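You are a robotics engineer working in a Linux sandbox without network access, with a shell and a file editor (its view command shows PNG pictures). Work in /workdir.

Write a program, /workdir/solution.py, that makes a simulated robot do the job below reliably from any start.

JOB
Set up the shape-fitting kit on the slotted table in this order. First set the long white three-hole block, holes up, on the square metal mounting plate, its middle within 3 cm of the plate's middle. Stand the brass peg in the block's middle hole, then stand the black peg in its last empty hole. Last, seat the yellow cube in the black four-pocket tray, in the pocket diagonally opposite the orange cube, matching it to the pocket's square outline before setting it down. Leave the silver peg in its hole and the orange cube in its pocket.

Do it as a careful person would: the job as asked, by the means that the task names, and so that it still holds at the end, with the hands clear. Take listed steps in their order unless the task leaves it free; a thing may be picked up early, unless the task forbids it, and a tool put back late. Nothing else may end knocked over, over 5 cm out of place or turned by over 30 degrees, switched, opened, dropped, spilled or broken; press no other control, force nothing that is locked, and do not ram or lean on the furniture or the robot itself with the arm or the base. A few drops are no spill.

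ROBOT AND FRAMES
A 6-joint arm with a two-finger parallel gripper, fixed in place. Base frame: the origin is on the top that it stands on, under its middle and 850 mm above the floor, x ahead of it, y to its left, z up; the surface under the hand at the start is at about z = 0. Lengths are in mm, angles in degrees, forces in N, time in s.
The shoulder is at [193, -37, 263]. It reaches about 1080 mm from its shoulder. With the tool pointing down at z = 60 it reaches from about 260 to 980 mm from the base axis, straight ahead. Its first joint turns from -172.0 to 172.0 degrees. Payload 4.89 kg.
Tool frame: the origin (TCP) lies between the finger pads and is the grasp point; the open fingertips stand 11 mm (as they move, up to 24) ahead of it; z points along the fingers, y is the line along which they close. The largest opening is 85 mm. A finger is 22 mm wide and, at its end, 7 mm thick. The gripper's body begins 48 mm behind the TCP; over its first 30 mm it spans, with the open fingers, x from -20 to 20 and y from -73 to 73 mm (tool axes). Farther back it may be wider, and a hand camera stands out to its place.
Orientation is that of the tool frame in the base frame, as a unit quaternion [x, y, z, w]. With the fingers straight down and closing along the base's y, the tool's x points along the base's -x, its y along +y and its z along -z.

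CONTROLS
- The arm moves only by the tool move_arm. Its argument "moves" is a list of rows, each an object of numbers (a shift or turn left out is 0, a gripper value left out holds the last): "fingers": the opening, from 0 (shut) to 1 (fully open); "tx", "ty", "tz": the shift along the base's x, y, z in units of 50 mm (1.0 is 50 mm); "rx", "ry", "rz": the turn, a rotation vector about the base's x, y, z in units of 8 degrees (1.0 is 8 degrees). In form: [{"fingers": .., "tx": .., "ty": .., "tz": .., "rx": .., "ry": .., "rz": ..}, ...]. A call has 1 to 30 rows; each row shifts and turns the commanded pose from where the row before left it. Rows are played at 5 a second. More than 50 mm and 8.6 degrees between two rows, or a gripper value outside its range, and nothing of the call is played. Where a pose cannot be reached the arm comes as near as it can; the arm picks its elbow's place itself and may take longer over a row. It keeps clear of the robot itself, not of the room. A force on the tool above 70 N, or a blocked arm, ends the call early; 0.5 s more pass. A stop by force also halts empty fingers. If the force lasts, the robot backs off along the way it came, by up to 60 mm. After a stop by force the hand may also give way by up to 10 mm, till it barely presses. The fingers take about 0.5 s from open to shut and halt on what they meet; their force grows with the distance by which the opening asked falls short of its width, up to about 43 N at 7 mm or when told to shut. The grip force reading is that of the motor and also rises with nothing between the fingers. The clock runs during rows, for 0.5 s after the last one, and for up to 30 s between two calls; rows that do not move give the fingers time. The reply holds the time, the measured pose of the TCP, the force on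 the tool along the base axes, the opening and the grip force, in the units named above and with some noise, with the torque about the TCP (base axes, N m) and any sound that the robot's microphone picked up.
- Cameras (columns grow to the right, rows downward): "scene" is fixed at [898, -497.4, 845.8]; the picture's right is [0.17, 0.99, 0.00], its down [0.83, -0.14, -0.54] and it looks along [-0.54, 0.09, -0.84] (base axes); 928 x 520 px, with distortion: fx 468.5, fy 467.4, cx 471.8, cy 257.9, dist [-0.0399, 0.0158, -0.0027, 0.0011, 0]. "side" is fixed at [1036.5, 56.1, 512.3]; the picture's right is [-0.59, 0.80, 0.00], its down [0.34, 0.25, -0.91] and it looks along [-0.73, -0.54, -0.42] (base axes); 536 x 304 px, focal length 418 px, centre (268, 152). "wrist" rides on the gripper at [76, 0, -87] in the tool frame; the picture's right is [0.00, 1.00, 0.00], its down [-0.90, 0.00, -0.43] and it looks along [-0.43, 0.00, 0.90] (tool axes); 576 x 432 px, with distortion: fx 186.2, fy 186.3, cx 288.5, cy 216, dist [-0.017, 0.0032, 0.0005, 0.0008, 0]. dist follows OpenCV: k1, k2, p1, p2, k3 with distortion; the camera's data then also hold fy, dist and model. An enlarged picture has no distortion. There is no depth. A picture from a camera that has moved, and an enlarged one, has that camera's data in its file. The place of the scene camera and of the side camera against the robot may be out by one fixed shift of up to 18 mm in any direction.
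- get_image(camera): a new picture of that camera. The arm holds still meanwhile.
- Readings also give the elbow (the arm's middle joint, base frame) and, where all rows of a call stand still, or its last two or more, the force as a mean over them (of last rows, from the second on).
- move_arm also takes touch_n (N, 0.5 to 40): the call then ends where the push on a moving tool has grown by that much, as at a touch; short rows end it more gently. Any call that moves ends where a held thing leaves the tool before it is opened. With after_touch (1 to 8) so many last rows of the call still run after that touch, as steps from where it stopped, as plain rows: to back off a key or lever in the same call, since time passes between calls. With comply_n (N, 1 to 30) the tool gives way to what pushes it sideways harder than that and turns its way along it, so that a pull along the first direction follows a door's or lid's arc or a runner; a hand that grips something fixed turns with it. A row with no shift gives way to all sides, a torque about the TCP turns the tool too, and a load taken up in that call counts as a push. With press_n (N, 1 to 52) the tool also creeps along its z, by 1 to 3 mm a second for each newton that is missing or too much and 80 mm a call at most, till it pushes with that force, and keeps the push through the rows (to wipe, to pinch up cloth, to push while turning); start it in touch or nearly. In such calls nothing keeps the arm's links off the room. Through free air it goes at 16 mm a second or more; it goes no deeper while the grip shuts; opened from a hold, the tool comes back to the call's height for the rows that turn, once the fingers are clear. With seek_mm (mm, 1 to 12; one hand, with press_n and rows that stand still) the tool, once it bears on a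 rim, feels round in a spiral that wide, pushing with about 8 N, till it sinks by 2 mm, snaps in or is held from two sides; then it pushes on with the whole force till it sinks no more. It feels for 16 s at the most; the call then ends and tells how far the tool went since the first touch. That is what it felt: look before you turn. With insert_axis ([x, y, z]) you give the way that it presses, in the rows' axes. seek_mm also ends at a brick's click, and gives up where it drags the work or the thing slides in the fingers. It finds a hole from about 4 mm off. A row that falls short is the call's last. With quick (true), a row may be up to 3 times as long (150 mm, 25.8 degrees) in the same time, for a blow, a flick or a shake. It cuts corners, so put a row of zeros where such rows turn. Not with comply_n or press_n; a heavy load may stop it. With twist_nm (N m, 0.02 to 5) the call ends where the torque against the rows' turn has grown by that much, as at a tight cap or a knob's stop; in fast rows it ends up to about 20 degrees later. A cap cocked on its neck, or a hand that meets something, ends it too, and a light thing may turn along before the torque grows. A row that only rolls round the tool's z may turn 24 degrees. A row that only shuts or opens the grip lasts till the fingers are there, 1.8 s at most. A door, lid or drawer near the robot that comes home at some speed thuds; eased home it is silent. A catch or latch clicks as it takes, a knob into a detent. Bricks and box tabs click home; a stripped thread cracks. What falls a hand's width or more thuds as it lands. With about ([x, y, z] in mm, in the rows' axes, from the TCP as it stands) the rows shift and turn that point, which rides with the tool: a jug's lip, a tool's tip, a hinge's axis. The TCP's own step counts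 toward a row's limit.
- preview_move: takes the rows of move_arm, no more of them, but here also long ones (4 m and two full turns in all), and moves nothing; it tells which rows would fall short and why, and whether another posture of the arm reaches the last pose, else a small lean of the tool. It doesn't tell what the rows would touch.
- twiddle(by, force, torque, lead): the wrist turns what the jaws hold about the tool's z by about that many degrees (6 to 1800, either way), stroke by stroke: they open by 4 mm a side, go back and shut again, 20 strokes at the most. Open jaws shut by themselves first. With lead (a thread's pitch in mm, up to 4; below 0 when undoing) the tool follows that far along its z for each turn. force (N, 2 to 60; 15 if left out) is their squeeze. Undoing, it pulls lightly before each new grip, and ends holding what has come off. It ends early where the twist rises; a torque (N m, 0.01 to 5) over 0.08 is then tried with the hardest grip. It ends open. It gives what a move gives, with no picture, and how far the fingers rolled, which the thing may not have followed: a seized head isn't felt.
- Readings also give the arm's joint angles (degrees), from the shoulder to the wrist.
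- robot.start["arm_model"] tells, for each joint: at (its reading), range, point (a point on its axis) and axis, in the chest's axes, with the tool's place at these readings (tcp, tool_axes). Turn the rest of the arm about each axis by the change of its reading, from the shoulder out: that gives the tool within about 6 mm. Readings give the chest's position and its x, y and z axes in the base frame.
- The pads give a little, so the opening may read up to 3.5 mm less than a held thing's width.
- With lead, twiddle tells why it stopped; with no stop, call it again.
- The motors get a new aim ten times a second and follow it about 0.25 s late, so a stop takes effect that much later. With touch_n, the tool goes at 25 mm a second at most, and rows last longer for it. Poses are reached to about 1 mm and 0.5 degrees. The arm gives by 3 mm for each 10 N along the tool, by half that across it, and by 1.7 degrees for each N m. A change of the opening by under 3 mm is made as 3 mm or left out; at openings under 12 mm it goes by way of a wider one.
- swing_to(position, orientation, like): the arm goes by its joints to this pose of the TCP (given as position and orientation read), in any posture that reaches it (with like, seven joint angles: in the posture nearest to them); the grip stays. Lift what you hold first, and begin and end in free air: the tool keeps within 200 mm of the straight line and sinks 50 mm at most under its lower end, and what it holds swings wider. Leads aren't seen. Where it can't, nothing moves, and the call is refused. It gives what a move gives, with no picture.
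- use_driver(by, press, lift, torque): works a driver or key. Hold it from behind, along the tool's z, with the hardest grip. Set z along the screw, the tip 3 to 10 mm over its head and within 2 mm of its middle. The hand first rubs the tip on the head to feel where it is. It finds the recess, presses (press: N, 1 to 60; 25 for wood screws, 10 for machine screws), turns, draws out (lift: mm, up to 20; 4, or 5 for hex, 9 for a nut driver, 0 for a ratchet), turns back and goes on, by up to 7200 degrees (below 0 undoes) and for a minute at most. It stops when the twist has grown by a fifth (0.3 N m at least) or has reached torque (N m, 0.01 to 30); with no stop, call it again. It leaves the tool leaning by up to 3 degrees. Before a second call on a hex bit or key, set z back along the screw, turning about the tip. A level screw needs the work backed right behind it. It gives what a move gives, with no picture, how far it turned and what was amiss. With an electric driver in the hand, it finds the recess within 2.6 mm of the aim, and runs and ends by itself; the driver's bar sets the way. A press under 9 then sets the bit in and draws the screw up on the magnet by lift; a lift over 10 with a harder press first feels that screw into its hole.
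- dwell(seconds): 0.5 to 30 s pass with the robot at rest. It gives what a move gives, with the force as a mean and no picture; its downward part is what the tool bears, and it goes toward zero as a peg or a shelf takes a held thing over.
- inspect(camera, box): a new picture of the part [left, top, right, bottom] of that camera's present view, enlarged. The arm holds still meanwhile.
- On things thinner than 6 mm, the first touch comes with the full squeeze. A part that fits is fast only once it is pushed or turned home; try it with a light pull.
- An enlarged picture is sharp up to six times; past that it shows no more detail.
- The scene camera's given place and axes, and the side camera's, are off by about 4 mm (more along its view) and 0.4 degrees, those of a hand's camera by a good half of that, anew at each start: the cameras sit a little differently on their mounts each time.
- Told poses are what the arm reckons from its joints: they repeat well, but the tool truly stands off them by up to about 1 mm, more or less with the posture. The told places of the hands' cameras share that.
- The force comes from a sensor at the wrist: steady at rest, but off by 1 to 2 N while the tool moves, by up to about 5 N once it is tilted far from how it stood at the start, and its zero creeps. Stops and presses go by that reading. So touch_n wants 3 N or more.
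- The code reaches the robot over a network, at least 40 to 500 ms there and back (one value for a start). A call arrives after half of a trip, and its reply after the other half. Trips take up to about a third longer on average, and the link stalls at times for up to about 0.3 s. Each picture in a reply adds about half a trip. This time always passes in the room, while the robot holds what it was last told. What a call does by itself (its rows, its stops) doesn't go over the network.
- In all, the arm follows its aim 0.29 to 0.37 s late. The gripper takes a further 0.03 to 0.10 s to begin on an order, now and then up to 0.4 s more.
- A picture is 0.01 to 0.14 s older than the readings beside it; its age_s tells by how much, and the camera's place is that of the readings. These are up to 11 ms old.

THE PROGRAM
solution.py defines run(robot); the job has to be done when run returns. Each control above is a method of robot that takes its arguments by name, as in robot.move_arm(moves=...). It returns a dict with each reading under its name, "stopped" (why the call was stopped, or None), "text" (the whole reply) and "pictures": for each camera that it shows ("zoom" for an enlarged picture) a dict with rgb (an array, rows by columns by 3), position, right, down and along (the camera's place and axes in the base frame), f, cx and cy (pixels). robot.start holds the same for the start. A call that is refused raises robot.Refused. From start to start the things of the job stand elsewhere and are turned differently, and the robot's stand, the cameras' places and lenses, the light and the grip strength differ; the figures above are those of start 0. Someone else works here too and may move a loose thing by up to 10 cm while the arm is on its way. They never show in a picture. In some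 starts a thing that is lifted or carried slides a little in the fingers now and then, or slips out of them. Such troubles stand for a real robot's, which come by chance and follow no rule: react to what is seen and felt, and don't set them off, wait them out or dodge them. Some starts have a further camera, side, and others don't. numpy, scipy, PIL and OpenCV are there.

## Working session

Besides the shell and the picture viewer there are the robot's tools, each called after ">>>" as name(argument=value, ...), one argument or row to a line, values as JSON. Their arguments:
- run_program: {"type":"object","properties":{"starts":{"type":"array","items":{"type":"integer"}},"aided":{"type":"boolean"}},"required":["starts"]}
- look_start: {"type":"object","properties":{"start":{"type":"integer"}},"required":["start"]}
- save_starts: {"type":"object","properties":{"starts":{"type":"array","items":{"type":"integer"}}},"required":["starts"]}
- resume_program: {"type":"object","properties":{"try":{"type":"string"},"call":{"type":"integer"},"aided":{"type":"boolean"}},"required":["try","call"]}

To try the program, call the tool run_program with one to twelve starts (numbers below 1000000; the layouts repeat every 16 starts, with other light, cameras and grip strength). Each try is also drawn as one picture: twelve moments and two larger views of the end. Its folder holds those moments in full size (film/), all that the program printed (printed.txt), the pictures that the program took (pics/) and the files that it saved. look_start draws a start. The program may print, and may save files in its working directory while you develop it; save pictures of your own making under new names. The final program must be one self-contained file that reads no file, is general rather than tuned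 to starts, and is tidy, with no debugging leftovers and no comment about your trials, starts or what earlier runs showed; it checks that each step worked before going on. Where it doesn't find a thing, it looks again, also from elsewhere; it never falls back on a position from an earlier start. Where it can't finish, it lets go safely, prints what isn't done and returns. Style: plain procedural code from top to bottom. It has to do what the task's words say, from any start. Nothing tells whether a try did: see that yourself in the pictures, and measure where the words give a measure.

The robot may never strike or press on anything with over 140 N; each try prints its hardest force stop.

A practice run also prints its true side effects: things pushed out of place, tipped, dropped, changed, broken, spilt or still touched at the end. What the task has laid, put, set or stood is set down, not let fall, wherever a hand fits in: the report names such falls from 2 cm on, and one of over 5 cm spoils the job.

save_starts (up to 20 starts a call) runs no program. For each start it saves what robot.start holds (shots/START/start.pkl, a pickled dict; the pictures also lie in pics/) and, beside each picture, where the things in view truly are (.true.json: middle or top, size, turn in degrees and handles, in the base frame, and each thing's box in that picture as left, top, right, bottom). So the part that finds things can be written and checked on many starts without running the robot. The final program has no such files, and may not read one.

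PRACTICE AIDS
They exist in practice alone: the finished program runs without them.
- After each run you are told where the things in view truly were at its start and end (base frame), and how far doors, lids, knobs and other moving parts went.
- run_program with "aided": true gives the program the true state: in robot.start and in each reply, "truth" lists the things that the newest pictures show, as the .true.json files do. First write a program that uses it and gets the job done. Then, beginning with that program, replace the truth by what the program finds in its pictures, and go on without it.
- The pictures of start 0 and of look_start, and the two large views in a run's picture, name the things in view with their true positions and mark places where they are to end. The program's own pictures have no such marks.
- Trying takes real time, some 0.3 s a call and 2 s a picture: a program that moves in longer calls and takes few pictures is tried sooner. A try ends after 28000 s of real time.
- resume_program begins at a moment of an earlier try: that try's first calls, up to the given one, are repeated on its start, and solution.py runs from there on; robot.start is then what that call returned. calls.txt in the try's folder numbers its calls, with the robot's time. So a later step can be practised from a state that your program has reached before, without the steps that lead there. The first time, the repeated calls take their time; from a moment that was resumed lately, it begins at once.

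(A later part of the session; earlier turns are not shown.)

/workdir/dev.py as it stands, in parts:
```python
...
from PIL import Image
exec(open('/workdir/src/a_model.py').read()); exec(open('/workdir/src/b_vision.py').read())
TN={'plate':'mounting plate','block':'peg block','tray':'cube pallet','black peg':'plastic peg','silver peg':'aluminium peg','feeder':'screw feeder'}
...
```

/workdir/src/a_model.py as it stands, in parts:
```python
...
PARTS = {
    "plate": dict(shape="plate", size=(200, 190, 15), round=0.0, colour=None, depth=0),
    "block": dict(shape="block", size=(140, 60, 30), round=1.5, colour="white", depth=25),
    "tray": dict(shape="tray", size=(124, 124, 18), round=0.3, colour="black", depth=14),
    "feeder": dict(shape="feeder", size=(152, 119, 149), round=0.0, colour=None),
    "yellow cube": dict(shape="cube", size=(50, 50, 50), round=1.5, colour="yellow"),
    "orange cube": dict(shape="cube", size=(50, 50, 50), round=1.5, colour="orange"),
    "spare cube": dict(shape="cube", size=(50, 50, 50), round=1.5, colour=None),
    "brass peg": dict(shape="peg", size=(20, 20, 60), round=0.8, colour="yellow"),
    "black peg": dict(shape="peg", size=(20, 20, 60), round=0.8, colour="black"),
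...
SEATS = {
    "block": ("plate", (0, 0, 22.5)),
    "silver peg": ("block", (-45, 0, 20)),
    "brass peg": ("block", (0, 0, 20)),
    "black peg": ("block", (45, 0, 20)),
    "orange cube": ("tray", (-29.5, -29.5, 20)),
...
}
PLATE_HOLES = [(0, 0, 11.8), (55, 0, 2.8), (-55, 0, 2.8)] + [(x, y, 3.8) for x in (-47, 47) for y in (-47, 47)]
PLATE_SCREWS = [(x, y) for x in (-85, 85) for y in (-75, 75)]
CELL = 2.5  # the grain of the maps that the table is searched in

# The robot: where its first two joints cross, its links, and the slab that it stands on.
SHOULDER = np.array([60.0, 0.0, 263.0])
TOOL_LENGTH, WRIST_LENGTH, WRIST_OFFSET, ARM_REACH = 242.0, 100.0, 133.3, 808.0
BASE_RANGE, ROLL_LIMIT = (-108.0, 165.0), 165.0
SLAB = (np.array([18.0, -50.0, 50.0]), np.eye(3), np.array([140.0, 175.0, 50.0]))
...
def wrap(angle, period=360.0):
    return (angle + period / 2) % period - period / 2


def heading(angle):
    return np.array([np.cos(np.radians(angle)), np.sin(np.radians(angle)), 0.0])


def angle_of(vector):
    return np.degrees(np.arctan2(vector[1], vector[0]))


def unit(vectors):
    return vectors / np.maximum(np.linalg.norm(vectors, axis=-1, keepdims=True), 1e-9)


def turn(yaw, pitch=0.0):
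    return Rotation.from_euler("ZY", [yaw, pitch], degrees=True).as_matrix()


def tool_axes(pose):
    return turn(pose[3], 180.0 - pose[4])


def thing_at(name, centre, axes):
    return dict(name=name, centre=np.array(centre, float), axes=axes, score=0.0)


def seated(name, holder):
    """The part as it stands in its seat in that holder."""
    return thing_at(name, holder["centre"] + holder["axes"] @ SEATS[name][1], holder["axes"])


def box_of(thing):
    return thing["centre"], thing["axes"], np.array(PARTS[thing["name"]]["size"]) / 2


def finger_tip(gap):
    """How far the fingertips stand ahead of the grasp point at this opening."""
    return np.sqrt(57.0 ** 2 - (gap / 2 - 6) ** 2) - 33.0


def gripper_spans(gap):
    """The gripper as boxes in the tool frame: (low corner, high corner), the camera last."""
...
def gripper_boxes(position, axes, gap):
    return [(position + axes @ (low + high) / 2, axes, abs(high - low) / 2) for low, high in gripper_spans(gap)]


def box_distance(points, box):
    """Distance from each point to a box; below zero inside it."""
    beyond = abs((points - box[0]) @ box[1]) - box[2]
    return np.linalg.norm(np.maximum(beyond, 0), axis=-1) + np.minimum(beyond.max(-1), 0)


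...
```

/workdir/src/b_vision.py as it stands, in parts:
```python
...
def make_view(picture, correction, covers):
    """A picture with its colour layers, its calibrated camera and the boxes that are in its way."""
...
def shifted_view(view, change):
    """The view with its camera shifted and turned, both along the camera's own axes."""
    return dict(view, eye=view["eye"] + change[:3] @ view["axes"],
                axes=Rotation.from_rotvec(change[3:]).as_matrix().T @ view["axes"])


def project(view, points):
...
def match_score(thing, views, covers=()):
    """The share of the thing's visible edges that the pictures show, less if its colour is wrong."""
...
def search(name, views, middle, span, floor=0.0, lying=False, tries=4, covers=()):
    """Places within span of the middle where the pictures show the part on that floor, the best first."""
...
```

```bash
cd /workdir && python - <<'E'
a=open('src/a_model.py').read()
a=a.replace('size=(50, 50, 50), round=1.5','size=(50, 50, 50), round=0.6').replace('round=0.8','round=1.2')
a=a.replace('''PLATE_HOLES =''','''STEPS = ("block", "brass peg", "black peg", "yellow cube")
FITTED = {"block": "silver peg", "tray": "orange cube"}  # what each holder has in it from the start
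PLATE_HOLES =''')
a=a.replace('''def finger_tip(gap):''','''def raised(pose, height):
    return pose + np.array([0, 0, height, 0, 0])


def finger_tip(gap):''')
a=a.replace('''def box_distance(points, box):''','''def surface_points(low, high):
    lines = [np.linspace(a, b, 2 + int(abs(b - a) / 15)) for a, b in zip(low, high)]
    grid = np.stack(np.meshgrid(*lines), -1).reshape(-1, 3)
    return grid[(np.isclose(grid, low) | np.isclose(grid, high)).any(1)]


def box_distance(points, box):''')
open('src/a_model.py','w').write(a)
E
cat > src/c_motion.py <<'E'
# ---------------------------------------------------------------- what is where
# The state holds the robot, its last reading, the camera's calibration, the parts as last seen,
# the other things on the table, and the held part (in the tool frame).

def hand_of(state):
    reading = state["reading"]
    return np.array(reading["position"], float), Rotation.from_quat(reading["orientation"]).as_matrix()


def pose_of(state):
    position, axes = hand_of(state)
    return unwound(np.r_[position, angle_of(axes[:, 1]) - 90, np.degrees(np.arctan2(-axes[2, 0], -axes[2, 2]))])


def in_tool_frame(state, thing):
    position, axes = hand_of(state)
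    return thing_at(thing["name"], (thing["centre"] - position) @ axes, axes.T @ thing["axes"])


def held_thing(state):
    (position, axes), held = hand_of(state), state["held"]
    return thing_at(held["name"], position + axes @ held["centre"], axes @ held["axes"])


def in_seat(state, name):
    thing, holder = state["things"].get(name), state["things"].get(SEATS[name][0])
    if not thing or not holder or (state["held"] and state["held"]["name"] == name):
        return False
    off = thing["centre"] - seated(name, holder)["centre"]
    return np.hypot(*off[:2]) < (20 if name == "block" else 4) and abs(off[2]) < 4 and abs(thing["axes"][2, 2]) > 0.99


def riders(state, holder):
    """The parts that sit in their seats in a loose holder, and so go where it goes."""
    return [name for name in SEATS if SEATS[name][0] == holder and holder in FITTED and in_seat(state, name)]


def remember(state, thing):
    for name in riders(state, thing["name"]):
        state["things"][name] = seated(name, thing)
    state["things"][thing["name"]] = thing


def obstacles(state, *without):
    """Boxes for all that is known to stand on the table, but for the named parts and the held one."""
    if state["held"]:
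        without += (state["held"]["name"], *riders(state, state["held"]["name"]))
    return state["clutter"] + [box_of(thing) for name, thing in state["things"].items() if name not in without]


# ---------------------------------------------------------------- reach and room

def posture(pose):
    """The arm at a hand pose: its first and last joints' angles, its stretch and its wrist joints' places."""
    axes = tool_axes(pose)
    outer = pose[:3] - TOOL_LENGTH * axes[:, 2]
    radius = max(np.hypot(*(outer - SHOULDER)[:2]), WRIST_OFFSET)
    base = angle_of(outer - SHOULDER) - np.degrees(np.arcsin(WRIST_OFFSET / radius))
    link = unit(np.cross(axes[:, 2], heading(base + 90)))
    middle = outer - WRIST_LENGTH * link
    inner = middle - WRIST_OFFSET * heading(base + 90)
    return dict(base=base, roll=np.degrees(np.arctan2(np.cross(axes[:, 0], link) @ axes[:, 2], -link @ axes[:, 0])),
                radius=radius, stretch=np.linalg.norm(inner - SHOULDER), wrist=np.array([outer, middle, inner]))


def unwound(pose):
    """The pose with its yaw counted so that going to it keeps the last joint within its range."""
    arm = posture(pose)
    yaw = arm["base"] - arm["roll"]
    return np.r_[pose[:3], yaw + wrap(pose[3] - yaw), pose[4]]


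def reachable(pose):
    arm = posture(pose)
    return (BASE_RANGE[0] < arm["base"] < BASE_RANGE[1] and abs(arm["roll"]) < ROLL_LIMIT
            and arm["stretch"] < ARM_REACH and arm["radius"] > 220)


def within_reach(pose):
    """The pose, drawn toward the base and swung round it as far as the arm's limits ask."""
    pose = np.array(pose, float)
    for _ in range(100):
        if posture(pose)["stretch"] < ARM_REACH:
            break
        pose[:2] -= 4 * heading(angle_of(pose[:3] - SHOULDER))[:2]
    swing = np.clip(posture(pose)["base"], *BASE_RANGE) - posture(pose)["base"]
    return np.r_[SHOULDER + turn(swing) @ (pose[:3] - SHOULDER), pose[3] + swing, pose[4]]


def hand_points(*gaps):
    return np.vstack([surface_points(low, high) for gap in gaps for low, high in gripper_spans(gap)])


def room(pose, points, boxes):
    """How far the hand's points and the wrist stay from each box, and last from the table."""
    points, wrist = pose[:3] + points @ tool_axes(pose).T, posture(pose)["wrist"]
    gaps = [min(box_distance(points, box).min() if box_distance(pose[:3], box) < 260 else 99.0,
                box_distance(wrist, box).min() - 62) for box in boxes]
    return np.array(gaps + [min(points[:, 2].min(), wrist[:, 2].min() - 62)])


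def arc(start, goal, height, bulge):
    """Poses from above the start to above the goal, on a curve round the robot's base."""
    ends = [np.r_[np.hypot(*(pose[:3] - SHOULDER)[:2]), angle_of(pose[:3] - SHOULDER), max(pose[2], height), pose[3:]]
            for pose in (start, goal)]
    count = 2 + int((np.linalg.norm(goal[:2] - start[:2]) + abs(bulge) + abs(goal[3:] - start[3:]).sum()) / 38)
    return [within_reach(np.r_[(SHOULDER + (radius + bulge * np.sin(phase)) * heading(bearing))[:2], z, yaw, tilt])
            for (radius, bearing, z, yaw, tilt), phase in zip(np.linspace(*ends, count), np.linspace(0, np.pi, count))]


def route(state, goal):
    """A way to above the goal. An empty hand goes over everything; a part is carried low, clear of other things."""
    start, goal, held = pose_of(state), unwound(goal), state["held"]
    if not held:
        return arc(start, goal, 200, 0)
    half = box_of(held)[2]
    points = np.vstack([hand_points(2 * half[1]), held["centre"] + surface_points(-half, half) @ held["axes"].T])
    boxes, shunned = obstacles(state) + state["doubtful"], obstacles(state, "plate", SEATS[held["name"]][0])
    options = []
    for bulge in (0, 70, -70, 140, -140):
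        height = 80.0
        for _ in range(12):
            path = arc(start, goal, height, bulge)
            gaps = np.array([room(pose, points, boxes) for pose in path])
            lack = max(14 - gaps[:, :-1].min(), 74 - gaps[:, -1].min())
            if lack < 1:
                break
            height += lack + 1
        near = sum(np.maximum(70 - box_distance(np.array(path)[:, :3] * (1, 1, 0), box), 0).sum() for box in shunned)
        options.append((height + abs(bulge) / 4 + near / 5, path))
    return min(options, key=lambda option: option[0])[1]


def best_pose(state, options, gaps, *without):
    """Of (pose, cost) options, the best one that the arm can come down to with room to spare, or None."""
    points, boxes, ranked = hand_points(*gaps), obstacles(state, *without), []
    for pose, cost in options:
        if reachable(pose) and reachable(raised(pose, HOVER)):
            spare = room(pose, points, state["doubtful"] + boxes)
            if spare[len(state["doubtful"]):].min() > 0.5:
                cramped = np.maximum(15 - spare[:-1], 0) ** 2 / 15
                ranked.append((cost + cramped.sum() + abs(posture(pose)["roll"]) / 90, unwound(pose)))
    for _, pose in sorted(ranked, key=lambda option: option[0])[:12]:
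        path = arc(pose_of(state), pose, 200, 0)[::3] + [raised(pose, HOVER), pose]
        if "fall short" not in state["robot"].preview_move(moves=rows_along(state, path, 500, 90))["text"]:
            return pose
    return None


# ---------------------------------------------------------------- moving

def rows_along(state, path, step, turn_step=7):
    (position, axes), last, rows = hand_of(state), pose_of(state), []
    for goal in path:
        count = 1 + int(max(np.linalg.norm(goal[:3] - last[:3]) / step, abs(goal[3:] - last[3:]).sum() / turn_step))
        for pose in np.linspace(last, goal, count + 1)[1:]:
            spin = np.degrees(Rotation.from_matrix(tool_axes(pose) @ axes.T).as_rotvec())
            values = np.r_[(pose[:3] - position) / 50, spin / 8]
            rows.append(dict(zip(("tx", "ty", "tz", "rx", "ry", "rz"), values.tolist())))
            position, axes = pose[:3], tool_axes(pose)
        last = goal
    return rows


def play(state, rows, **feel):
    """Play the rows and tell whether what was felt for ended them. Any other stop, or a lost part, is raised."""
    for first in range(0, len(rows), 30):
        reading = state["reading"] = state["robot"].move_arm(moves=rows[first:first + 30], **feel)
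        if state["held"] and reading["finger_gap"] < PARTS[state["held"]["name"]]["size"][1] - 8:
            lost = held_thing(state)
            state["held"] = None
            remember(state, thing_at(lost["name"], (*lost["centre"][:2], box_of(lost)[2][2]),
                                     turn(angle_of(lost["axes"][:, 1]) - 90)))
            state["reading"] = state["robot"].dwell(seconds=1.5)
            raise RuntimeError(f"the {lost['name']} slipped out of the fingers")
        if reading["stopped"] and not feel:
            raise RuntimeError(reading["stopped"])
        if reading["stopped"]:
            return True
    return False


def follow(state, path):
    play(state, rows_along(state, path, 20 if state["held"] else 45) + [STILL] * 2)


def travel(state, goal):
    follow(state, route(state, goal))


def lift(state, height):
    count = 1 + int(height / 12)
    play(state, [dict(tz=float(height) / count / 50)] * count + [STILL])


def lower(state, depth, step=2.5):
    """Go straight down by that much at most, and tell whether something was touched."""
    count = 1 + int(abs(depth) / step)
    return play(state, [dict(tz=-float(depth) / count / 50)] * count + [STILL], touch_n=4)


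def set_gap(state, gap):
    if abs(state["reading"]["finger_gap"] - gap) > 3:
        play(state, [dict(fingers=gap / 85)] * 3)


E
cat > src/d_looking.py <<'E'
# ---------------------------------------------------------------- looking

def take_view(state, things=(), margin=15):
    """A picture from the hand's camera, enlarged round the things if any are given."""
    robot, (position, axes), lens = state["robot"], hand_of(state), state["lens"]
    covers = gripper_boxes(position, axes, state["reading"]["finger_gap"])[:-1]
    if state["held"]:
        covers.append(box_of(held_thing(state)))
    if not things:
        return make_view(robot.get_image(camera="wrist")["pictures"]["wrist"], state["correction"], covers)
    points = np.vstack([centre + surface_points(-half - margin * (X + Y), half + margin * (X + Y)) @ turned.T
                        for centre, turned, half in map(box_of, things)])
    whole = np.array(lens["image"].shape[1::-1])
    pixels = np.clip(project(lens, (points - position) @ axes), 0, whole)
    size = whole * np.clip(((np.ptp(pixels, axis=0) + 8) / whole).max(), 1 / 6, 1)
    corner = np.clip((pixels.min(0) + pixels.max(0) - size) / 2, 0, whole - size)
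    box = [int(value) for value in (*corner, *(corner + size))]
    return make_view(robot.inspect(camera="wrist", box=box)["pictures"]["zoom"], state["correction"], covers)


def view_from_above(state, thing, side, height=200, margin=15, swivel=0):
    """Take the hand over the thing, some way to one side of it, and take a picture of it."""
    centre = thing["centre"]
    bearing, radius = angle_of(centre - SHOULDER), np.hypot(*(centre - SHOULDER)[:2])
    tilt = np.clip(pose_of(state)[4], -25, 25) if state["held"] else np.interp(radius, (800, 1000), (0, 20))
    pose = np.r_[0, 0, height, bearing + swivel, tilt]
    ray, eye = tool_axes(pose) @ (-0.17, 0, 1), pose[:3] + tool_axes(pose) @ state["lens"]["eye"]
    pose[:2] = (centre - eye - ray * (centre - eye)[2] / ray[2] + side * heading(pose[3] + 90))[:2]
    pose[:2] += max(0, 330 - np.hypot(*(pose[:3] - SHOULDER)[:2])) * heading(bearing)[:2]
    travel(state, within_reach(pose))
    if not state["held"]:
        set_gap(state, 85)
    return take_view(state, [thing], margin)


def survey(state):
    """Pictures of all the table within reach, round where the scene camera points, and their middle."""
    scene, again, views = state["robot"].start["pictures"]["scene"], state["surveys"] % 2, []
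    state["surveys"] += 1
    eye, along = np.array(scene["position"]), np.array(scene["along"])
    aim = angle_of(eye - along * eye[2] / along[2] - SHOULDER)
    for ring, (radius, tilt, count) in enumerate(((400, 0, 4), (620, 0, 6), (840, 10, 7))):
        lowest = BASE_RANGE[0] + np.degrees(np.arcsin(WRIST_OFFSET / radius))
        bearings = np.linspace(max(aim - 50 - 15 * again, lowest), aim + 50 + 15 * again, count + 2 * again)
        for bearing in bearings[::(-1) ** ring]:
            place = SHOULDER + (radius + 40 * again) * heading(bearing)
            travel(state, within_reach(np.r_[place[:2], 300 - 50 * again, bearing, tilt]))
            views.append(take_view(state))
    return views, SHOULDER + 450 * heading(aim)


def calibrate(state, guess):
    """Fit the plate and the camera's place on the hand together, from pictures taken from several sides."""
    views = [view_from_above(state, guess, 0, height, 25, swivel)
             for swivel, height in ((-120, 260), (-50, 200), (30, 260), (100, 200))]
    follow(state, [raised(pose_of(state), -80)])
    views.append(take_view(state, [guess]))
    fits = []
    for yaw in (0, 90):
        for back in (0, -7, 7):
            change = np.r_[back * Z, 0, 0, 0]
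            plate = fit(dict(guess, axes=guess["axes"] @ turn(yaw)), [shifted_view(view, change) for view in views],
                        (8, 8, 0, 0, 0, 5), reach=8, calibrate=True)
            fits.append(dict(plate, correction=plate["correction"] + change))
    return max(fits, key=lambda plate: plate["score"])


def take_stock(state):
    """Find the plate, calibrate on it, and note where the other parts and the things in the way are."""
    views, middle = survey(state)
    plates = (calibrate(state, guess) for guess in search("plate", views, middle, 800, covers=[SLAB])[:3])
    plate = next((plate for plate in plates if plate["score"] > 0.6), None)
    if plate is None:
        raise LookupError("the mounting plate was not found")
    state["correction"], state["things"]["plate"] = plate["correction"], plate
    views = [shifted_view(view, plate["correction"]) for view in views]
    state["clutter"] += [(plate["centre"] + plate["axes"] @ (x, y, 10), plate["axes"], np.array([7, 7, 3]))
                         for x, y in PLATE_SCREWS]
    for feeder in search("feeder", views, middle, 800, covers=obstacles(state))[:1]:
        foot = feeder["centre"] * (1, 1, 0)
        state["clutter"].append((foot + 75 * Z, feeder["axes"], np.array([78, 61, 75])))
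        state["doubtful"] += [(foot + 50 * Z, feeder["axes"], np.array([125, 61, 50])),
                              (foot + 30 * Z, feeder["axes"], np.array([90, 130, 30]))]
    for name in ("tray", "block", "yellow cube", "brass peg", "black peg"):
        for thing in search(name, views, middle, 800, tries=8, covers=obstacles(state))[:1]:
            state["things"][name] = thing
    state["clutter"] += [box_of(cube) for cube in search("spare cube", views, middle, 800, tries=8,
                                                         covers=obstacles(state)) if cube["merit"] > 0.8]


def settle(guess, views, covers):
    """Fit a part as resting level, or as leaning if that suits the pictures clearly better."""
    level = fit(guess, views, (6, 6, 0, 0, 0, 6), covers=covers)
    leaning = fit(level, views, (4, 4, 6, 8, 8, 4), covers=covers)
    return leaning if leaning["score"] > level["score"] + 0.1 else level


def fit_contents(holder, names, views, covers):
    """The named parts, each fitted from its seat in the holder."""
    seats = [seated(name, holder) for name in names]
    return [settle(part, views, covers + [box_of(other) for other in seats + [holder] if other is not part])
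            for part in seats]


def confirm(state, guess):
    """Look closely from two sides, and remember the part, with what sits in it, if it is there."""
    name = guess["name"]
    contents = sorted({FITTED[name], *riders(state, name)}) if name in FITTED else []
    views = [view_from_above(state, guess, side, margin=35) for side in (-70, 70)]
    covers = obstacles(state, name, *contents)
    thing, parts = settle(guess, views, covers), []
    if contents:
        ways = [dict(thing, axes=thing["axes"] @ turn(yaw)) for yaw in range(0, 360, 90 if name == "tray" else 180)]
        thing, parts = max(((way, fit_contents(way, contents, views, covers)) for way in ways),
                           key=lambda option: sum(part["score"] for part in option[1]))
        thing = settle(thing, views, covers + [box_of(part) for part in parts])
    if thing["score"] < SEEN or any(part["score"] < 0.4 for part in parts if part["name"] == FITTED[name]):
        return False
    state["things"][name] = thing
    for part in parts:
        state["things"][part["name"]] = part if part["score"] > 0.5 else dict(part, centre=part["centre"] + 25 * Z)
    return True


def candidates(state, name, views, middle, span):
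    """Where the part may be: on the table or on a holder, and if it is a peg, standing or lying."""
    covers, places = obstacles(state, name, *riders(state, name)), [(middle, span, 0.0, 8)]
    for holder in state["things"].values():
        part = PARTS[holder["name"]]
        if "depth" in part and holder["name"] != name and np.linalg.norm(holder["centre"] - middle) < span + 100:
            top = holder["centre"][2] + part["size"][2] / 2
            places += [(holder["centre"], 0.6 * part["size"][0], floor, 3) for floor in {top, top - part["depth"]}]
    found = [guess for centre, reach, floor, tries in places for lying in {False, PARTS[name]["shape"] == "peg"}
             for guess in search(name, views, centre, reach, floor, lying, tries, covers)]
    return sorted([guess for guess in found if guess["score"] > 0.15], key=lambda guess: -guess["merit"])[:4]


def locate(state, name):
    """Find the part afresh: where it was last seen, else round about there, else anywhere on the table."""
    last = state["things"].get(name)
    if last:
        if confirm(state, last):
            return
        views = [view_from_above(state, dict(last, centre=last["centre"] + out * heading(angle_of(last["centre"]))),
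                                 side, 260, 170) for out, side in ((-70, 90), (70, 90), (70, -90), (-70, -90))]
        if any(confirm(state, guess) for guess in candidates(state, name, views, last["centre"], 230)):
            return
    if not any(confirm(state, guess) for guess in candidates(state, name, *survey(state), 800)):
        raise LookupError(f"the {name} was not found")


def measure_grip(state, view):
    """Fit the held part in the picture, and note its new place if it has slid or swung in the fingers."""
    thing, view = held_thing(state), dict(view, covers=view["covers"][:-1])
    position, axes = hand_of(state)
    frame, pads = turn(pose_of(state)[3]), position + 11 * axes[:, 2]
    seen = fit(thing, [view], (0.5, 0.6, 3, 0, 1, 0.5), frame, reach=3)
    swung = np.degrees(Rotation.from_matrix(seen["axes"] @ thing["axes"].T).magnitude())
    if seen["score"] < 0.8 or np.linalg.norm(seen["centre"] - thing["centre"]) > 2 or swung > 2:
        swings = [frame @ turn(0, angle) @ frame.T for angle in (0, -7, 7, -16, 16, -28, 28)]
        guesses = [thing_at(thing["name"], pads + swing @ (thing["centre"] - pads) - drop * Z, swing @ thing["axes"])
                   for swing in swings for drop in (0, 5, 10, 16)]
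        fits = [fit(guess, [view], (1.5, 0.6, 4, 0, 4, 0.5), frame, reach=4) for guess in guesses]
        seen = max([dict(seen, score=seen["score"] + 0.03)] + fits, key=lambda found: found["score"])
        if seen["score"] < 0.5:
            return state["held"]
        state["held"] = in_tool_frame(state, seen)
    return in_tool_frame(state, seen)


E
cat > src/e_job.py <<'E'
# ---------------------------------------------------------------- picking up

def grasp_pose(point, yaw, tilt, width):
    """The hand pose with the pads over the point and the fingers' lowest corner at its height."""
    sine, cosine = np.sin(np.radians(tilt)), np.cos(np.radians(tilt))
    return np.r_[point - 11 * sine * heading(yaw) + (finger_tip(width) * cosine + 11 * abs(sine)) * Z, yaw, tilt]


def grasps(thing):
    """Ways to take the part, each with its cost."""
    centre, axes, half = box_of(thing)
    shape, foot, yaw = PARTS[thing["name"]]["shape"], centre - half[2] * Z, angle_of(axes[:, 0])
    if shape == "block":
        ways = [(foot + along * axes[:, 0] + low * Z, yaw + flip, tilt, abs(along + 6) / 5 + low / 3)
                for along in range(-18, 54, 6) for low in (5, 11, 18) for flip in (0, 180) for tilt in (0, -15, 15)]
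    elif shape == "cube":
        ways = [(foot + 21 * Z, yaw + flip, tilt, 0) for flip in range(0, 360, 90) for tilt in range(-45, 46, 5)]
    elif abs(axes[2, 2]) > 0.95:
        ways = [(foot + 30 * Z, yaw, tilt, 0) for yaw in range(0, 360, 15) for tilt in (0, -10, 10, -20, 20, -35, 35)]
    else:
        # A lying peg is taken slantwise by one end, so that a turn of the hand stands it up.
        # Where there is no room for that, it is taken by its middle, to be laid down elsewhere.
        ways = []
        for end in (axes[:, 2], -axes[:, 2]):
            ways.append((centre + 12 * end - 7.5 * Z, angle_of(end), -np.degrees(np.arccos(end[2])) / 2, 0))
            ways += [(centre + along * end - 7.5 * Z, angle_of(end), tilt, 30 + abs(along) / 5)
                     for along in (0, -15, 15) for tilt in (0, -20, 20)]
    return [(grasp_pose(point, yaw, tilt, 2 * half[1]), cost + abs(tilt) / 5 + max(tilt, 0) / 10)
            for point, yaw, tilt, cost in ways]


def look_again(state, name):
    """Fit the part in one more picture, and give how far it is from where it was thought to be."""
    before = state["things"][name]
    thing = fit(before, [take_view(state, [before])], (5, 5, 0, 0, 0, 5), covers=obstacles(state, name))
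    if thing["score"] < 0.45:
        raise RuntimeError(f"the {name} is not where it was")
    remember(state, thing)
    return thing["centre"] - before["centre"], Rotation.from_matrix(thing["axes"] @ before["axes"].T).as_rotvec()[2]


def pick(state, name):
    width = PARTS[name]["size"][1]
    for opening in (min(width + 25, 76), width + 12):
        grasp = best_pose(state, grasps(state["things"][name]), (opening, width), name)
        if grasp is not None:
            break
    else:
        raise RuntimeError(f"there is no room to take hold of the {name}")
    travel(state, raised(grasp, HOVER))
    set_gap(state, opening)
    follow(state, [raised(grasp, HOVER)])
    shift, spin = look_again(state, name)
    grasp = grasp + np.r_[shift, np.degrees(spin), 0]
    follow(state, [raised(grasp, HOVER)])
    lower(state, pose_of(state)[2] - grasp[2], 5)
    if np.linalg.norm(pose_of(state)[:3] - grasp[:3]) > 4:
        raise RuntimeError(f"the hand did not get down to the {name}")
    if np.linalg.norm(look_again(state, name)[0]) > 4:
        raise RuntimeError(f"the {name} has moved")
    held = in_tool_frame(state, state["things"][name])
    set_gap(state, 0)
    if abs(state["reading"]["finger_gap"] - width) > 4.5:
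        set_gap(state, opening)
        raise RuntimeError(f"the fingers did not close on the {name}")
    state["held"] = squared(held)
    lift(state, 45)
    measure_grip(state, take_view(state, [held_thing(state)]))


def squared(held):
    """The part as the closed pads leave it: midway between them and flat on them, a peg's top toward the hand."""
    axes = held["axes"]
    up = unit(axes[:, 2] * (1, 0, 1)) * (1 if axes[0, 2] - axes[2, 2] > 0 else -1)
    across = Y * (-1 if axes[1, 1] < 0 else 1)
    return thing_at(held["name"], held["centre"] * (1, 0, 1), np.array([np.cross(across, up), across, up]).T)


# ---------------------------------------------------------------- setting down

def upright_tilt(held):
    """The hand's tilt at which the held part is upright."""
    return np.degrees(np.arctan2(-held["axes"][0, 2], -held["axes"][2, 2]))


def placing_pose(held, centre, yaw, tilt):
    return np.r_[centre - tool_axes([0, 0, 0, yaw, tilt]) @ held["centre"], yaw, tilt]


def seating_pose(state, held, yaw):
    """The hand pose near that yaw that has the held part in its seat; a cube is squared to its pocket."""
    seat, tilt = seated(held["name"], state["things"][SEATS[held["name"]][0]]), upright_tilt(held)
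    if PARTS[held["name"]]["shape"] == "cube":
        yaw += wrap(angle_of(seat["axes"][:, 0]) - angle_of(tool_axes([0, 0, 0, yaw, tilt]) @ held["axes"][:, 0]), 90)
    return placing_pose(held, seat["centre"], yaw, tilt)


def seatings(state):
    """Ways to set the held part in its seat: the block turned as it was, the others seen from the open side."""
    held = state["held"]
    holder = state["things"][SEATS[held["name"]][0]]
    if held["name"] == "block":
        wanted = angle_of(state["things"]["block"]["axes"][:, 1] * held["axes"][1, 1]) - 90
        return [(seating_pose(state, held, wanted + off), abs(off) / 5) for off in range(-180, 180, 12)]
    wanted = angle_of(holder["axes"][:, 0]) + 180
    costs = {off: abs(wrap(off, 180)) / 10 + abs(off) / 90 for off in range(-180, 180, 15)}
    if holder["name"] == "tray":
        costs = {0: 0, 90: 0, 180: 5, 270: 5}
    return [(seating_pose(state, held, wanted + off), cost) for off, cost in costs.items()]


def release(state):
    """Open the fingers a little, note where the part was left, and lift the hand off it."""
    thing = held_thing(state)
    state["held"] = None
    remember(state, thing)
    set_gap(state, 2 * box_of(thing)[2][1] + 14)
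    lift(state, HOVER)


def set_aside(state):
    """Put the held part on a free spot between the other things: upright if the hand can tilt so far."""
    held, here = state["held"], pose_of(state)[:3]
    half, tilt = box_of(held)[2], upright_tilt(held)
    height, tilt = (half[2], tilt) if abs(tilt) < 56 else (half[0], tilt - 90 * np.sign(tilt))
    marks = [here] + [thing["centre"] for thing in state["things"].values()]
    spots = np.array([(a + share * (b - a)) * (1, 1, 0) for a in marks for b in marks for share in (0.25, 0.5)])
    free = np.min([box_distance(spots, box) for box in obstacles(state) + state["doubtful"]], axis=0) - half[0]
    far = np.maximum(abs(np.hypot(*(spots - SHOULDER)[:, :2].T) - 600) - 150, 0)
    costs = np.maximum(110 - free, 0) / 5 + far / 10 + np.hypot(*(spots - here)[:, :2].T) / 40
    options = [(placing_pose(held, spots[k] + height * Z, yaw, tilt), costs[k] + abs(wrap(yaw - pose_of(state)[3])) / 90)
               for k in np.argsort(np.where(free > 20, costs, np.inf))[:8] for yaw in range(0, 360, 20)]
    goal = best_pose(state, options, (2 * half[1] + 14,))
    if goal is None:
        raise RuntimeError(f"there is no room to put the {held['name']} down")
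    travel(state, goal)
    measure_grip(state, take_view(state, [held_thing(state)]))
    if height == half[2]:
        goal = placing_pose(state["held"], goal[:3] + tool_axes(goal) @ held["centre"], goal[3], upright_tilt(state["held"]))
    follow(state, [np.r_[goal[:2], pose_of(state)[2], goal[3:]], raised(goal, 25)])
    if not lower(state, 40):
        raise RuntimeError(f"the {held['name']} did not meet the table")
    release(state)
    state["things"][held["name"]]["centre"][2] = height


def line_up(state, goal, least):
    """Fit the held part and its holder in one picture, and give the seating pose that they call for."""
    name = state["held"]["name"]
    holder = state["things"][SEATS[name][0]]
    view = take_view(state, [held_thing(state), seated(name, holder) if name == "block" else holder])
    held = measure_grip(state, view)
    if holder["name"] in FITTED:
        view["covers"][-1] = box_of(held_thing(state))
        holder = fit(holder, [view], (4, 4, 0, 0, 0, 3), covers=obstacles(state, holder["name"]), reach=4)
        if holder["score"] < least:
            return None
        remember(state, holder)
    return seating_pose(state, held, goal[3])


def come_over_seat(state):
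    """Carry the part to above its seat, finding the holder anew if it has moved; give the seating pose."""
    name = state["held"]["name"]
    width = PARTS[name]["size"][1]
    for least in (0.65, 0.4):
        goal = best_pose(state, seatings(state), (width, width + 14)) if abs(upright_tilt(state["held"])) < 28 else None
        if goal is None:
            return None
        travel(state, goal)
        goal = line_up(state, goal, least)
        if goal is not None:
            return goal
        locate(state, SEATS[name][0])
    raise RuntimeError(f"the {SEATS[name][0]} does not stay in place")


def insert(state, goal):
    """Line the part up just over its seat and lower it till it rests there; feel for the way in if it catches."""
    name = state["held"]["name"]
    depth = PARTS[SEATS[name][0]]["depth"]
    for attempt in range(3):
        follow(state, [np.r_[goal[:2], max(pose_of(state)[2], goal[2] + depth + 14), goal[3:]]])
        for _ in range(5):
            follow(state, [raised(goal, depth + 14)])
            goal = line_up(state, goal, 0.3)
            if goal is None:
                raise RuntimeError(f"the {SEATS[name][0]} is not where it was")
            off = goal - pose_of(state)
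            if not depth or (np.hypot(*off[:2]) < 0.45 and abs(off[3:]).max() < 0.9):
                break
        touched = lower(state, pose_of(state)[2] - goal[2] + 8)
        short = pose_of(state)[2] - goal[2]
        if touched and depth and short > 3 and (attempt or short < depth - 5):
            play(state, [STILL] * 5, press_n=8, seek_mm=4, insert_axis=[0, 0, -1])
            short = pose_of(state)[2] - goal[2]
        if touched and short < max(depth - 6, 10 * (not depth)):
            release(state)
            thing, seat = state["things"][name], seated(name, state["things"][SEATS[name][0]])
            remember(state, seat if depth else dict(seat, axes=turn(angle_of(thing["axes"][:, 0]))))
            return
        lift(state, max(depth + 14 - short, 5))
    raise RuntimeError(f"the {name} did not go into its seat")


# ---------------------------------------------------------------- the job

def undone(state):
    return [name for name in STEPS if not in_seat(state, name)]


def carry_out(state, name):
    """One go at a step: find the part and its holder, take the part, seat it, and look at the result."""
    holder = SEATS[name][0]
    if not state["held"]:
        if holder in FITTED:
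            locate(state, holder)
        locate(state, name)
        if undone(state)[:1] != [name]:
            return
        pick(state, name)
    goal = come_over_seat(state)
    if goal is None:
        set_aside(state)
        return
    insert(state, goal)
    locate(state, holder if holder in FITTED else name)
    print(f"The {name} is {'in place' if in_seat(state, name) else 'not in place yet'}.")


def clear_away(state):
    """Put down whatever is still held, and take the hand up and away from the things."""
    try:
        if state["held"]:
            set_aside(state)
    except (RuntimeError, state["robot"].Refused):
        if state["held"] and lower(state, pose_of(state)[2]):
            release(state)
    follow(state, [within_reach(np.r_[pose_of(state)[:2], 300, pose_of(state)[3:]])])


def run(robot):
    state = dict(robot=robot, reading=robot.start, correction=np.zeros(6), things={}, clutter=[SLAB], doubtful=[],
                 held=None, surveys=0)
    position, axes = hand_of(state)
    lens = make_view(robot.start["pictures"]["wrist"], np.zeros(6), [])
    state["lens"] = dict(lens, eye=(lens["eye"] - position) @ axes, axes=lens["axes"] @ axes)
    searches_left, checked = 3, False
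    for _ in range(30):
        try:
            if not state["things"]:
                take_stock(state)
            if undone(state):
                carry_out(state, state["held"]["name"] if state["held"] else undone(state)[0])
            if not undone(state):
                locate(state, "block")
                checked = not undone(state)
        except (RuntimeError, LookupError, robot.Refused) as trouble:
            print(f"Trouble: {trouble}.")
            searches_left -= isinstance(trouble, LookupError)
        if checked or not searches_left:
            break
    try:
        clear_away(state)
    except (RuntimeError, robot.Refused) as trouble:
        print(f"Trouble: {trouble}.")
    print("The kit is set up." if checked else f"Not done: {', '.join(undone(state)) or 'the last check'}.")
E
python - <<'E'
a=open('/workdir/src/a_model.py').read()
a=a.replace('''CELL = 2.5  # the grain of the maps that the table is searched in
''','''CELL = 2.5  # the grain of the maps that the table is searched in
SEEN = 0.55  # the share of a part's edges that close pictures must show
HOVER = 70.0  # how far the hand comes straight down to a part
STILL = dict(tx=0.0)
''')
open('/workdir/src/a_model.py','w').write(a)
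E
cat > devhook.py <<'E'


# ======== dev hook (not part of the final program)
import pickle as _pk, time as _tm, traceback as _tb, builtins as _bi
_TN={'plate':'mounting plate','block':'peg block','tray':'cube pallet','black peg':'plastic peg','silver peg':'aluminium peg','feeder':'screw feeder'}
_T={}; _log=open('log.txt','w'); _S={}; _shots=[]
def _l(*a): _bi.print('%5.0f'%_S.get('clock',0),*a,file=_log,flush=True)
def print(*a): _bi.print(*a); _l('##',*a)
np.set_printoptions(precision=1,suppress=True,linewidth=200)
class _Rob:
    def __init__(s,r): s.r=r; s.start=r.start; s.Refused=r.Refused; s.upd(r.start)
    def upd(s,x):
        _S['clock']=x.get('clock',_S.get('clock',0))
        for t in x.get('truth',[]):
            if 'centre' in t or 'top' in t: _T[t['name']]=dict(t,c=np.array(t.get('centre',t.get('top')),float))
    def __getattr__(s,n):
        def f(**k):
            x=getattr(s.r,n)(**k); s.upd(x)
            if n=='preview_move' and 'fall short' in x['text']: _l('   preview',x['text'][:200].replace('\n',' '))
            if n=='move_arm':
                if x['stopped']: _l('   stop',x['position'],x['ft_force'],x['stopped'][:70])
                elif 'seek_mm' not in k:
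                    want=np.array(_S.get('pos',s.start['position']))+50*np.array([[r.get(q,0) for q in('tx','ty','tz')] for r in k['moves']]).sum(0)
                    if np.linalg.norm(want-x['position'])>3: _l('   SHORT',want,x['position'])
                if x.get('heard'): _l('   heard',x['heard'])
            if 'position' in x: _S['pos']=x['position']
            if n in('inspect','get_image'): _S['n']=_S.get('n',0)+1
            return x
        return f
def _err(t):
    g=_T.get(_TN.get(t['name'],t['name']))
    return '%s %s y%.0f up%.2f s%.2f'%(t['name'],t['centre'],angle_of(t['axes'][:,0]),t['axes'][2,2],t['score'])+(' ERR %s tilt%s'%(t['centre']-g['c'],g.get('tilt')) if g else '')
def _wrap(name,after):
    f=globals()[name]
    def g(*a,**k):
        r=f(*a,**k)
        try: after(r,*a,**k)
        except Exception: _l(_tb.format_exc())
        return r
    globals()[name]=g
_wrap('calibrate',lambda r,*a:_l('calib',_err(r),r['correction'][:3],np.degrees(r['correction'][3:])*10))
_wrap('search',lambda r,n,v,m,sp,floor=0,lying=False,*a,**k:r and _l('  search',floor,lying,_err(r[0]),['%.2f'%t['merit'] for t in r[:6 if 'spare' in n else 3]]))
_wrap('settle',lambda r,*a:_S.setdefault('settle',[]).append(r))
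def _conf(r,s,g):
    L=_S.pop('settle'); _l('confirm #%d'%_S['n'],r,_err(L[-1]),' '.join('%s%.2f'%(t['name'][:2],t['score']) for t in L[:-1]))
_wrap('confirm',_conf)
_wrap('best_pose',lambda r,s,o,*a:_l(' pose',r,None if r is None else room(r,hand_points(*a[0]),obstacles(s,*a[1:]))[:-1].min().round(1)))
_wrap('look_again',lambda r,s,n:_l(' again #%d'%_S['n'],_err(s['things'][n])))
_wrap('route',lambda r,s,g:s['held'] and _l(' route z%.0f'%min(p[2] for p in r)))
_wrap('fit',lambda r,*a,**k:_S.setdefault('fits',[]).append(r))
def _grip(r,s,v):
    p,a=hand_of(s); t=thing_at(r['name'],p+a@r['centre'],a@r['axes']); t['score']=match_score(t,[dict(v,covers=v['covers'][:-1])])
    _l(' grip #%d'%_S['n'],r['centre'],'tilt %.1f'%upright_tilt(r),_err(t),'F',s['reading']['grip_force'])
_wrap('measure_grip',_grip)
_wrap('line_up',lambda r,s,*a:_l(' line',None if r is None else r-pose_of(s),_err(_S['fits'][-1])))
_wrap('lower',lambda r,s,*a:_l(' lower',r,pose_of(s),s['reading']['ft_force']))
_wrap('take_view',lambda r,s,*a,**k:_shots.append(dict(n=_S['n'],truth=dict(_T),things=dict(s['things']),held=s['held'],reading={q:s['reading'][q] for q in('position','orientation','finger_gap')},view=dict({q:r[q] for q in r if q not in('image','colours')}))))
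_run=run
def run(robot):
    t=_tm.time(); c=_tm.process_time()
    try: _run(_Rob(robot))
    except BaseException: _l(_tb.format_exc()); raise
    finally: _l('real %.0f cpu %.0f'%(_tm.time()-t,_tm.process_time()-c)); _pk.dump(_shots,open('shots.pkl','wb'))
E
cat > build.sh <<'E'
#!/bin/bash
cd /workdir; cat src/*.py > solution.py; [ "$1" = final ] || cat devhook.py >> solution.py; python -m pyflakes solution.py 2>/dev/null; python -c "import ast;ast.parse(open('solution.py').read())"; wc -l solution.py
E
chmod +x build.sh; ./build.sh
```

```text
1134 solution.py
```

>>> run_program(
  starts=[16],
  aided=true,
)

```text
start 16: the program ran to its end; ended at 328 s after 188 calls; force stops 0; side effects: none; picture: runs/007_start16/film.png
truly, at the start (base frame, mm): peg block middle [278.0, -364.0, 15.0], turned 90.0 degrees; mounting plate top [215.0, -551.0, 15.0], turned 90.0 degrees; brass peg middle [325.0, -200.0, 30.0], turned 90.0 degrees; peg block's middle hole top [278.0, -364.0, 5.0], turned 90.0 degrees; plastic peg middle [653.0, -449.0, 30.0], turned -37.0 degrees; peg block's right hole top [278.0, -319.0, 5.0], turned 90.0 degrees; yellow cube middle [724.0, -532.0, 25.0], turned -13.0 degrees; pallet's back right pocket top [516.0, -520.0, 4.0], turned 90.0 degrees; aluminium peg middle [278.0, -409.0, 35.0], turned 90.0 degrees; red cube middle [202.0, -824.0, 25.0], turned 68.0 degrees; cube pallet middle [545.0, -550.0, 9.0], turned 90.0 degrees; orange cube middle [575.0, -579.0, 29.0], turned 90.0 degrees
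truly, at the end (base frame, mm): peg block middle [215.0, -552.0, 30.0], turned 90.0 degrees; mounting plate top [215.0, -551.0, 15.0], turned 90.0 degrees; brass peg middle [215.0, -552.0, 50.0], turned 61.0 degrees; peg block's middle hole top [215.0, -552.0, 20.0], turned 90.0 degrees; plastic peg middle [215.0, -507.0, 50.0], turned -81.0 degrees; peg block's right hole top [215.0, -507.0, 20.0], turned 90.0 degrees; yellow cube middle [516.0, -520.0, 29.0], turned -90.0 degrees; pallet's back right pocket top [516.0, -520.0, 4.0], turned 90.0 degrees; aluminium peg middle [215.0, -597.0, 50.0], turned 90.0 degrees; red cube middle [202.0, -824.0, 25.0], turned 68.0 degrees; cube pallet middle [545.0, -550.0, 9.0], turned 90.0 degrees; orange cube middle [575.0, -579.0, 29.0], turned 90.0 degrees
truly, parts that move: feeder power switch turns from -12 (shut) to 12 (open) degrees: -12 at the start, -12 to -12 on the way, -12 at the end; hopper lid turns from 0 (shut) to 110 (open) degrees: -0 at the start, -0 to -0 on the way, -0 at the end; emergency stop button slides from 0 (shut) to 5 (open) mm: 0 at the start, 0 to 0 on the way, 0 at the end
The block is in place.
The brass peg is in place.
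The black peg is in place.
The yellow cube is in place.
The kit is set up.
```

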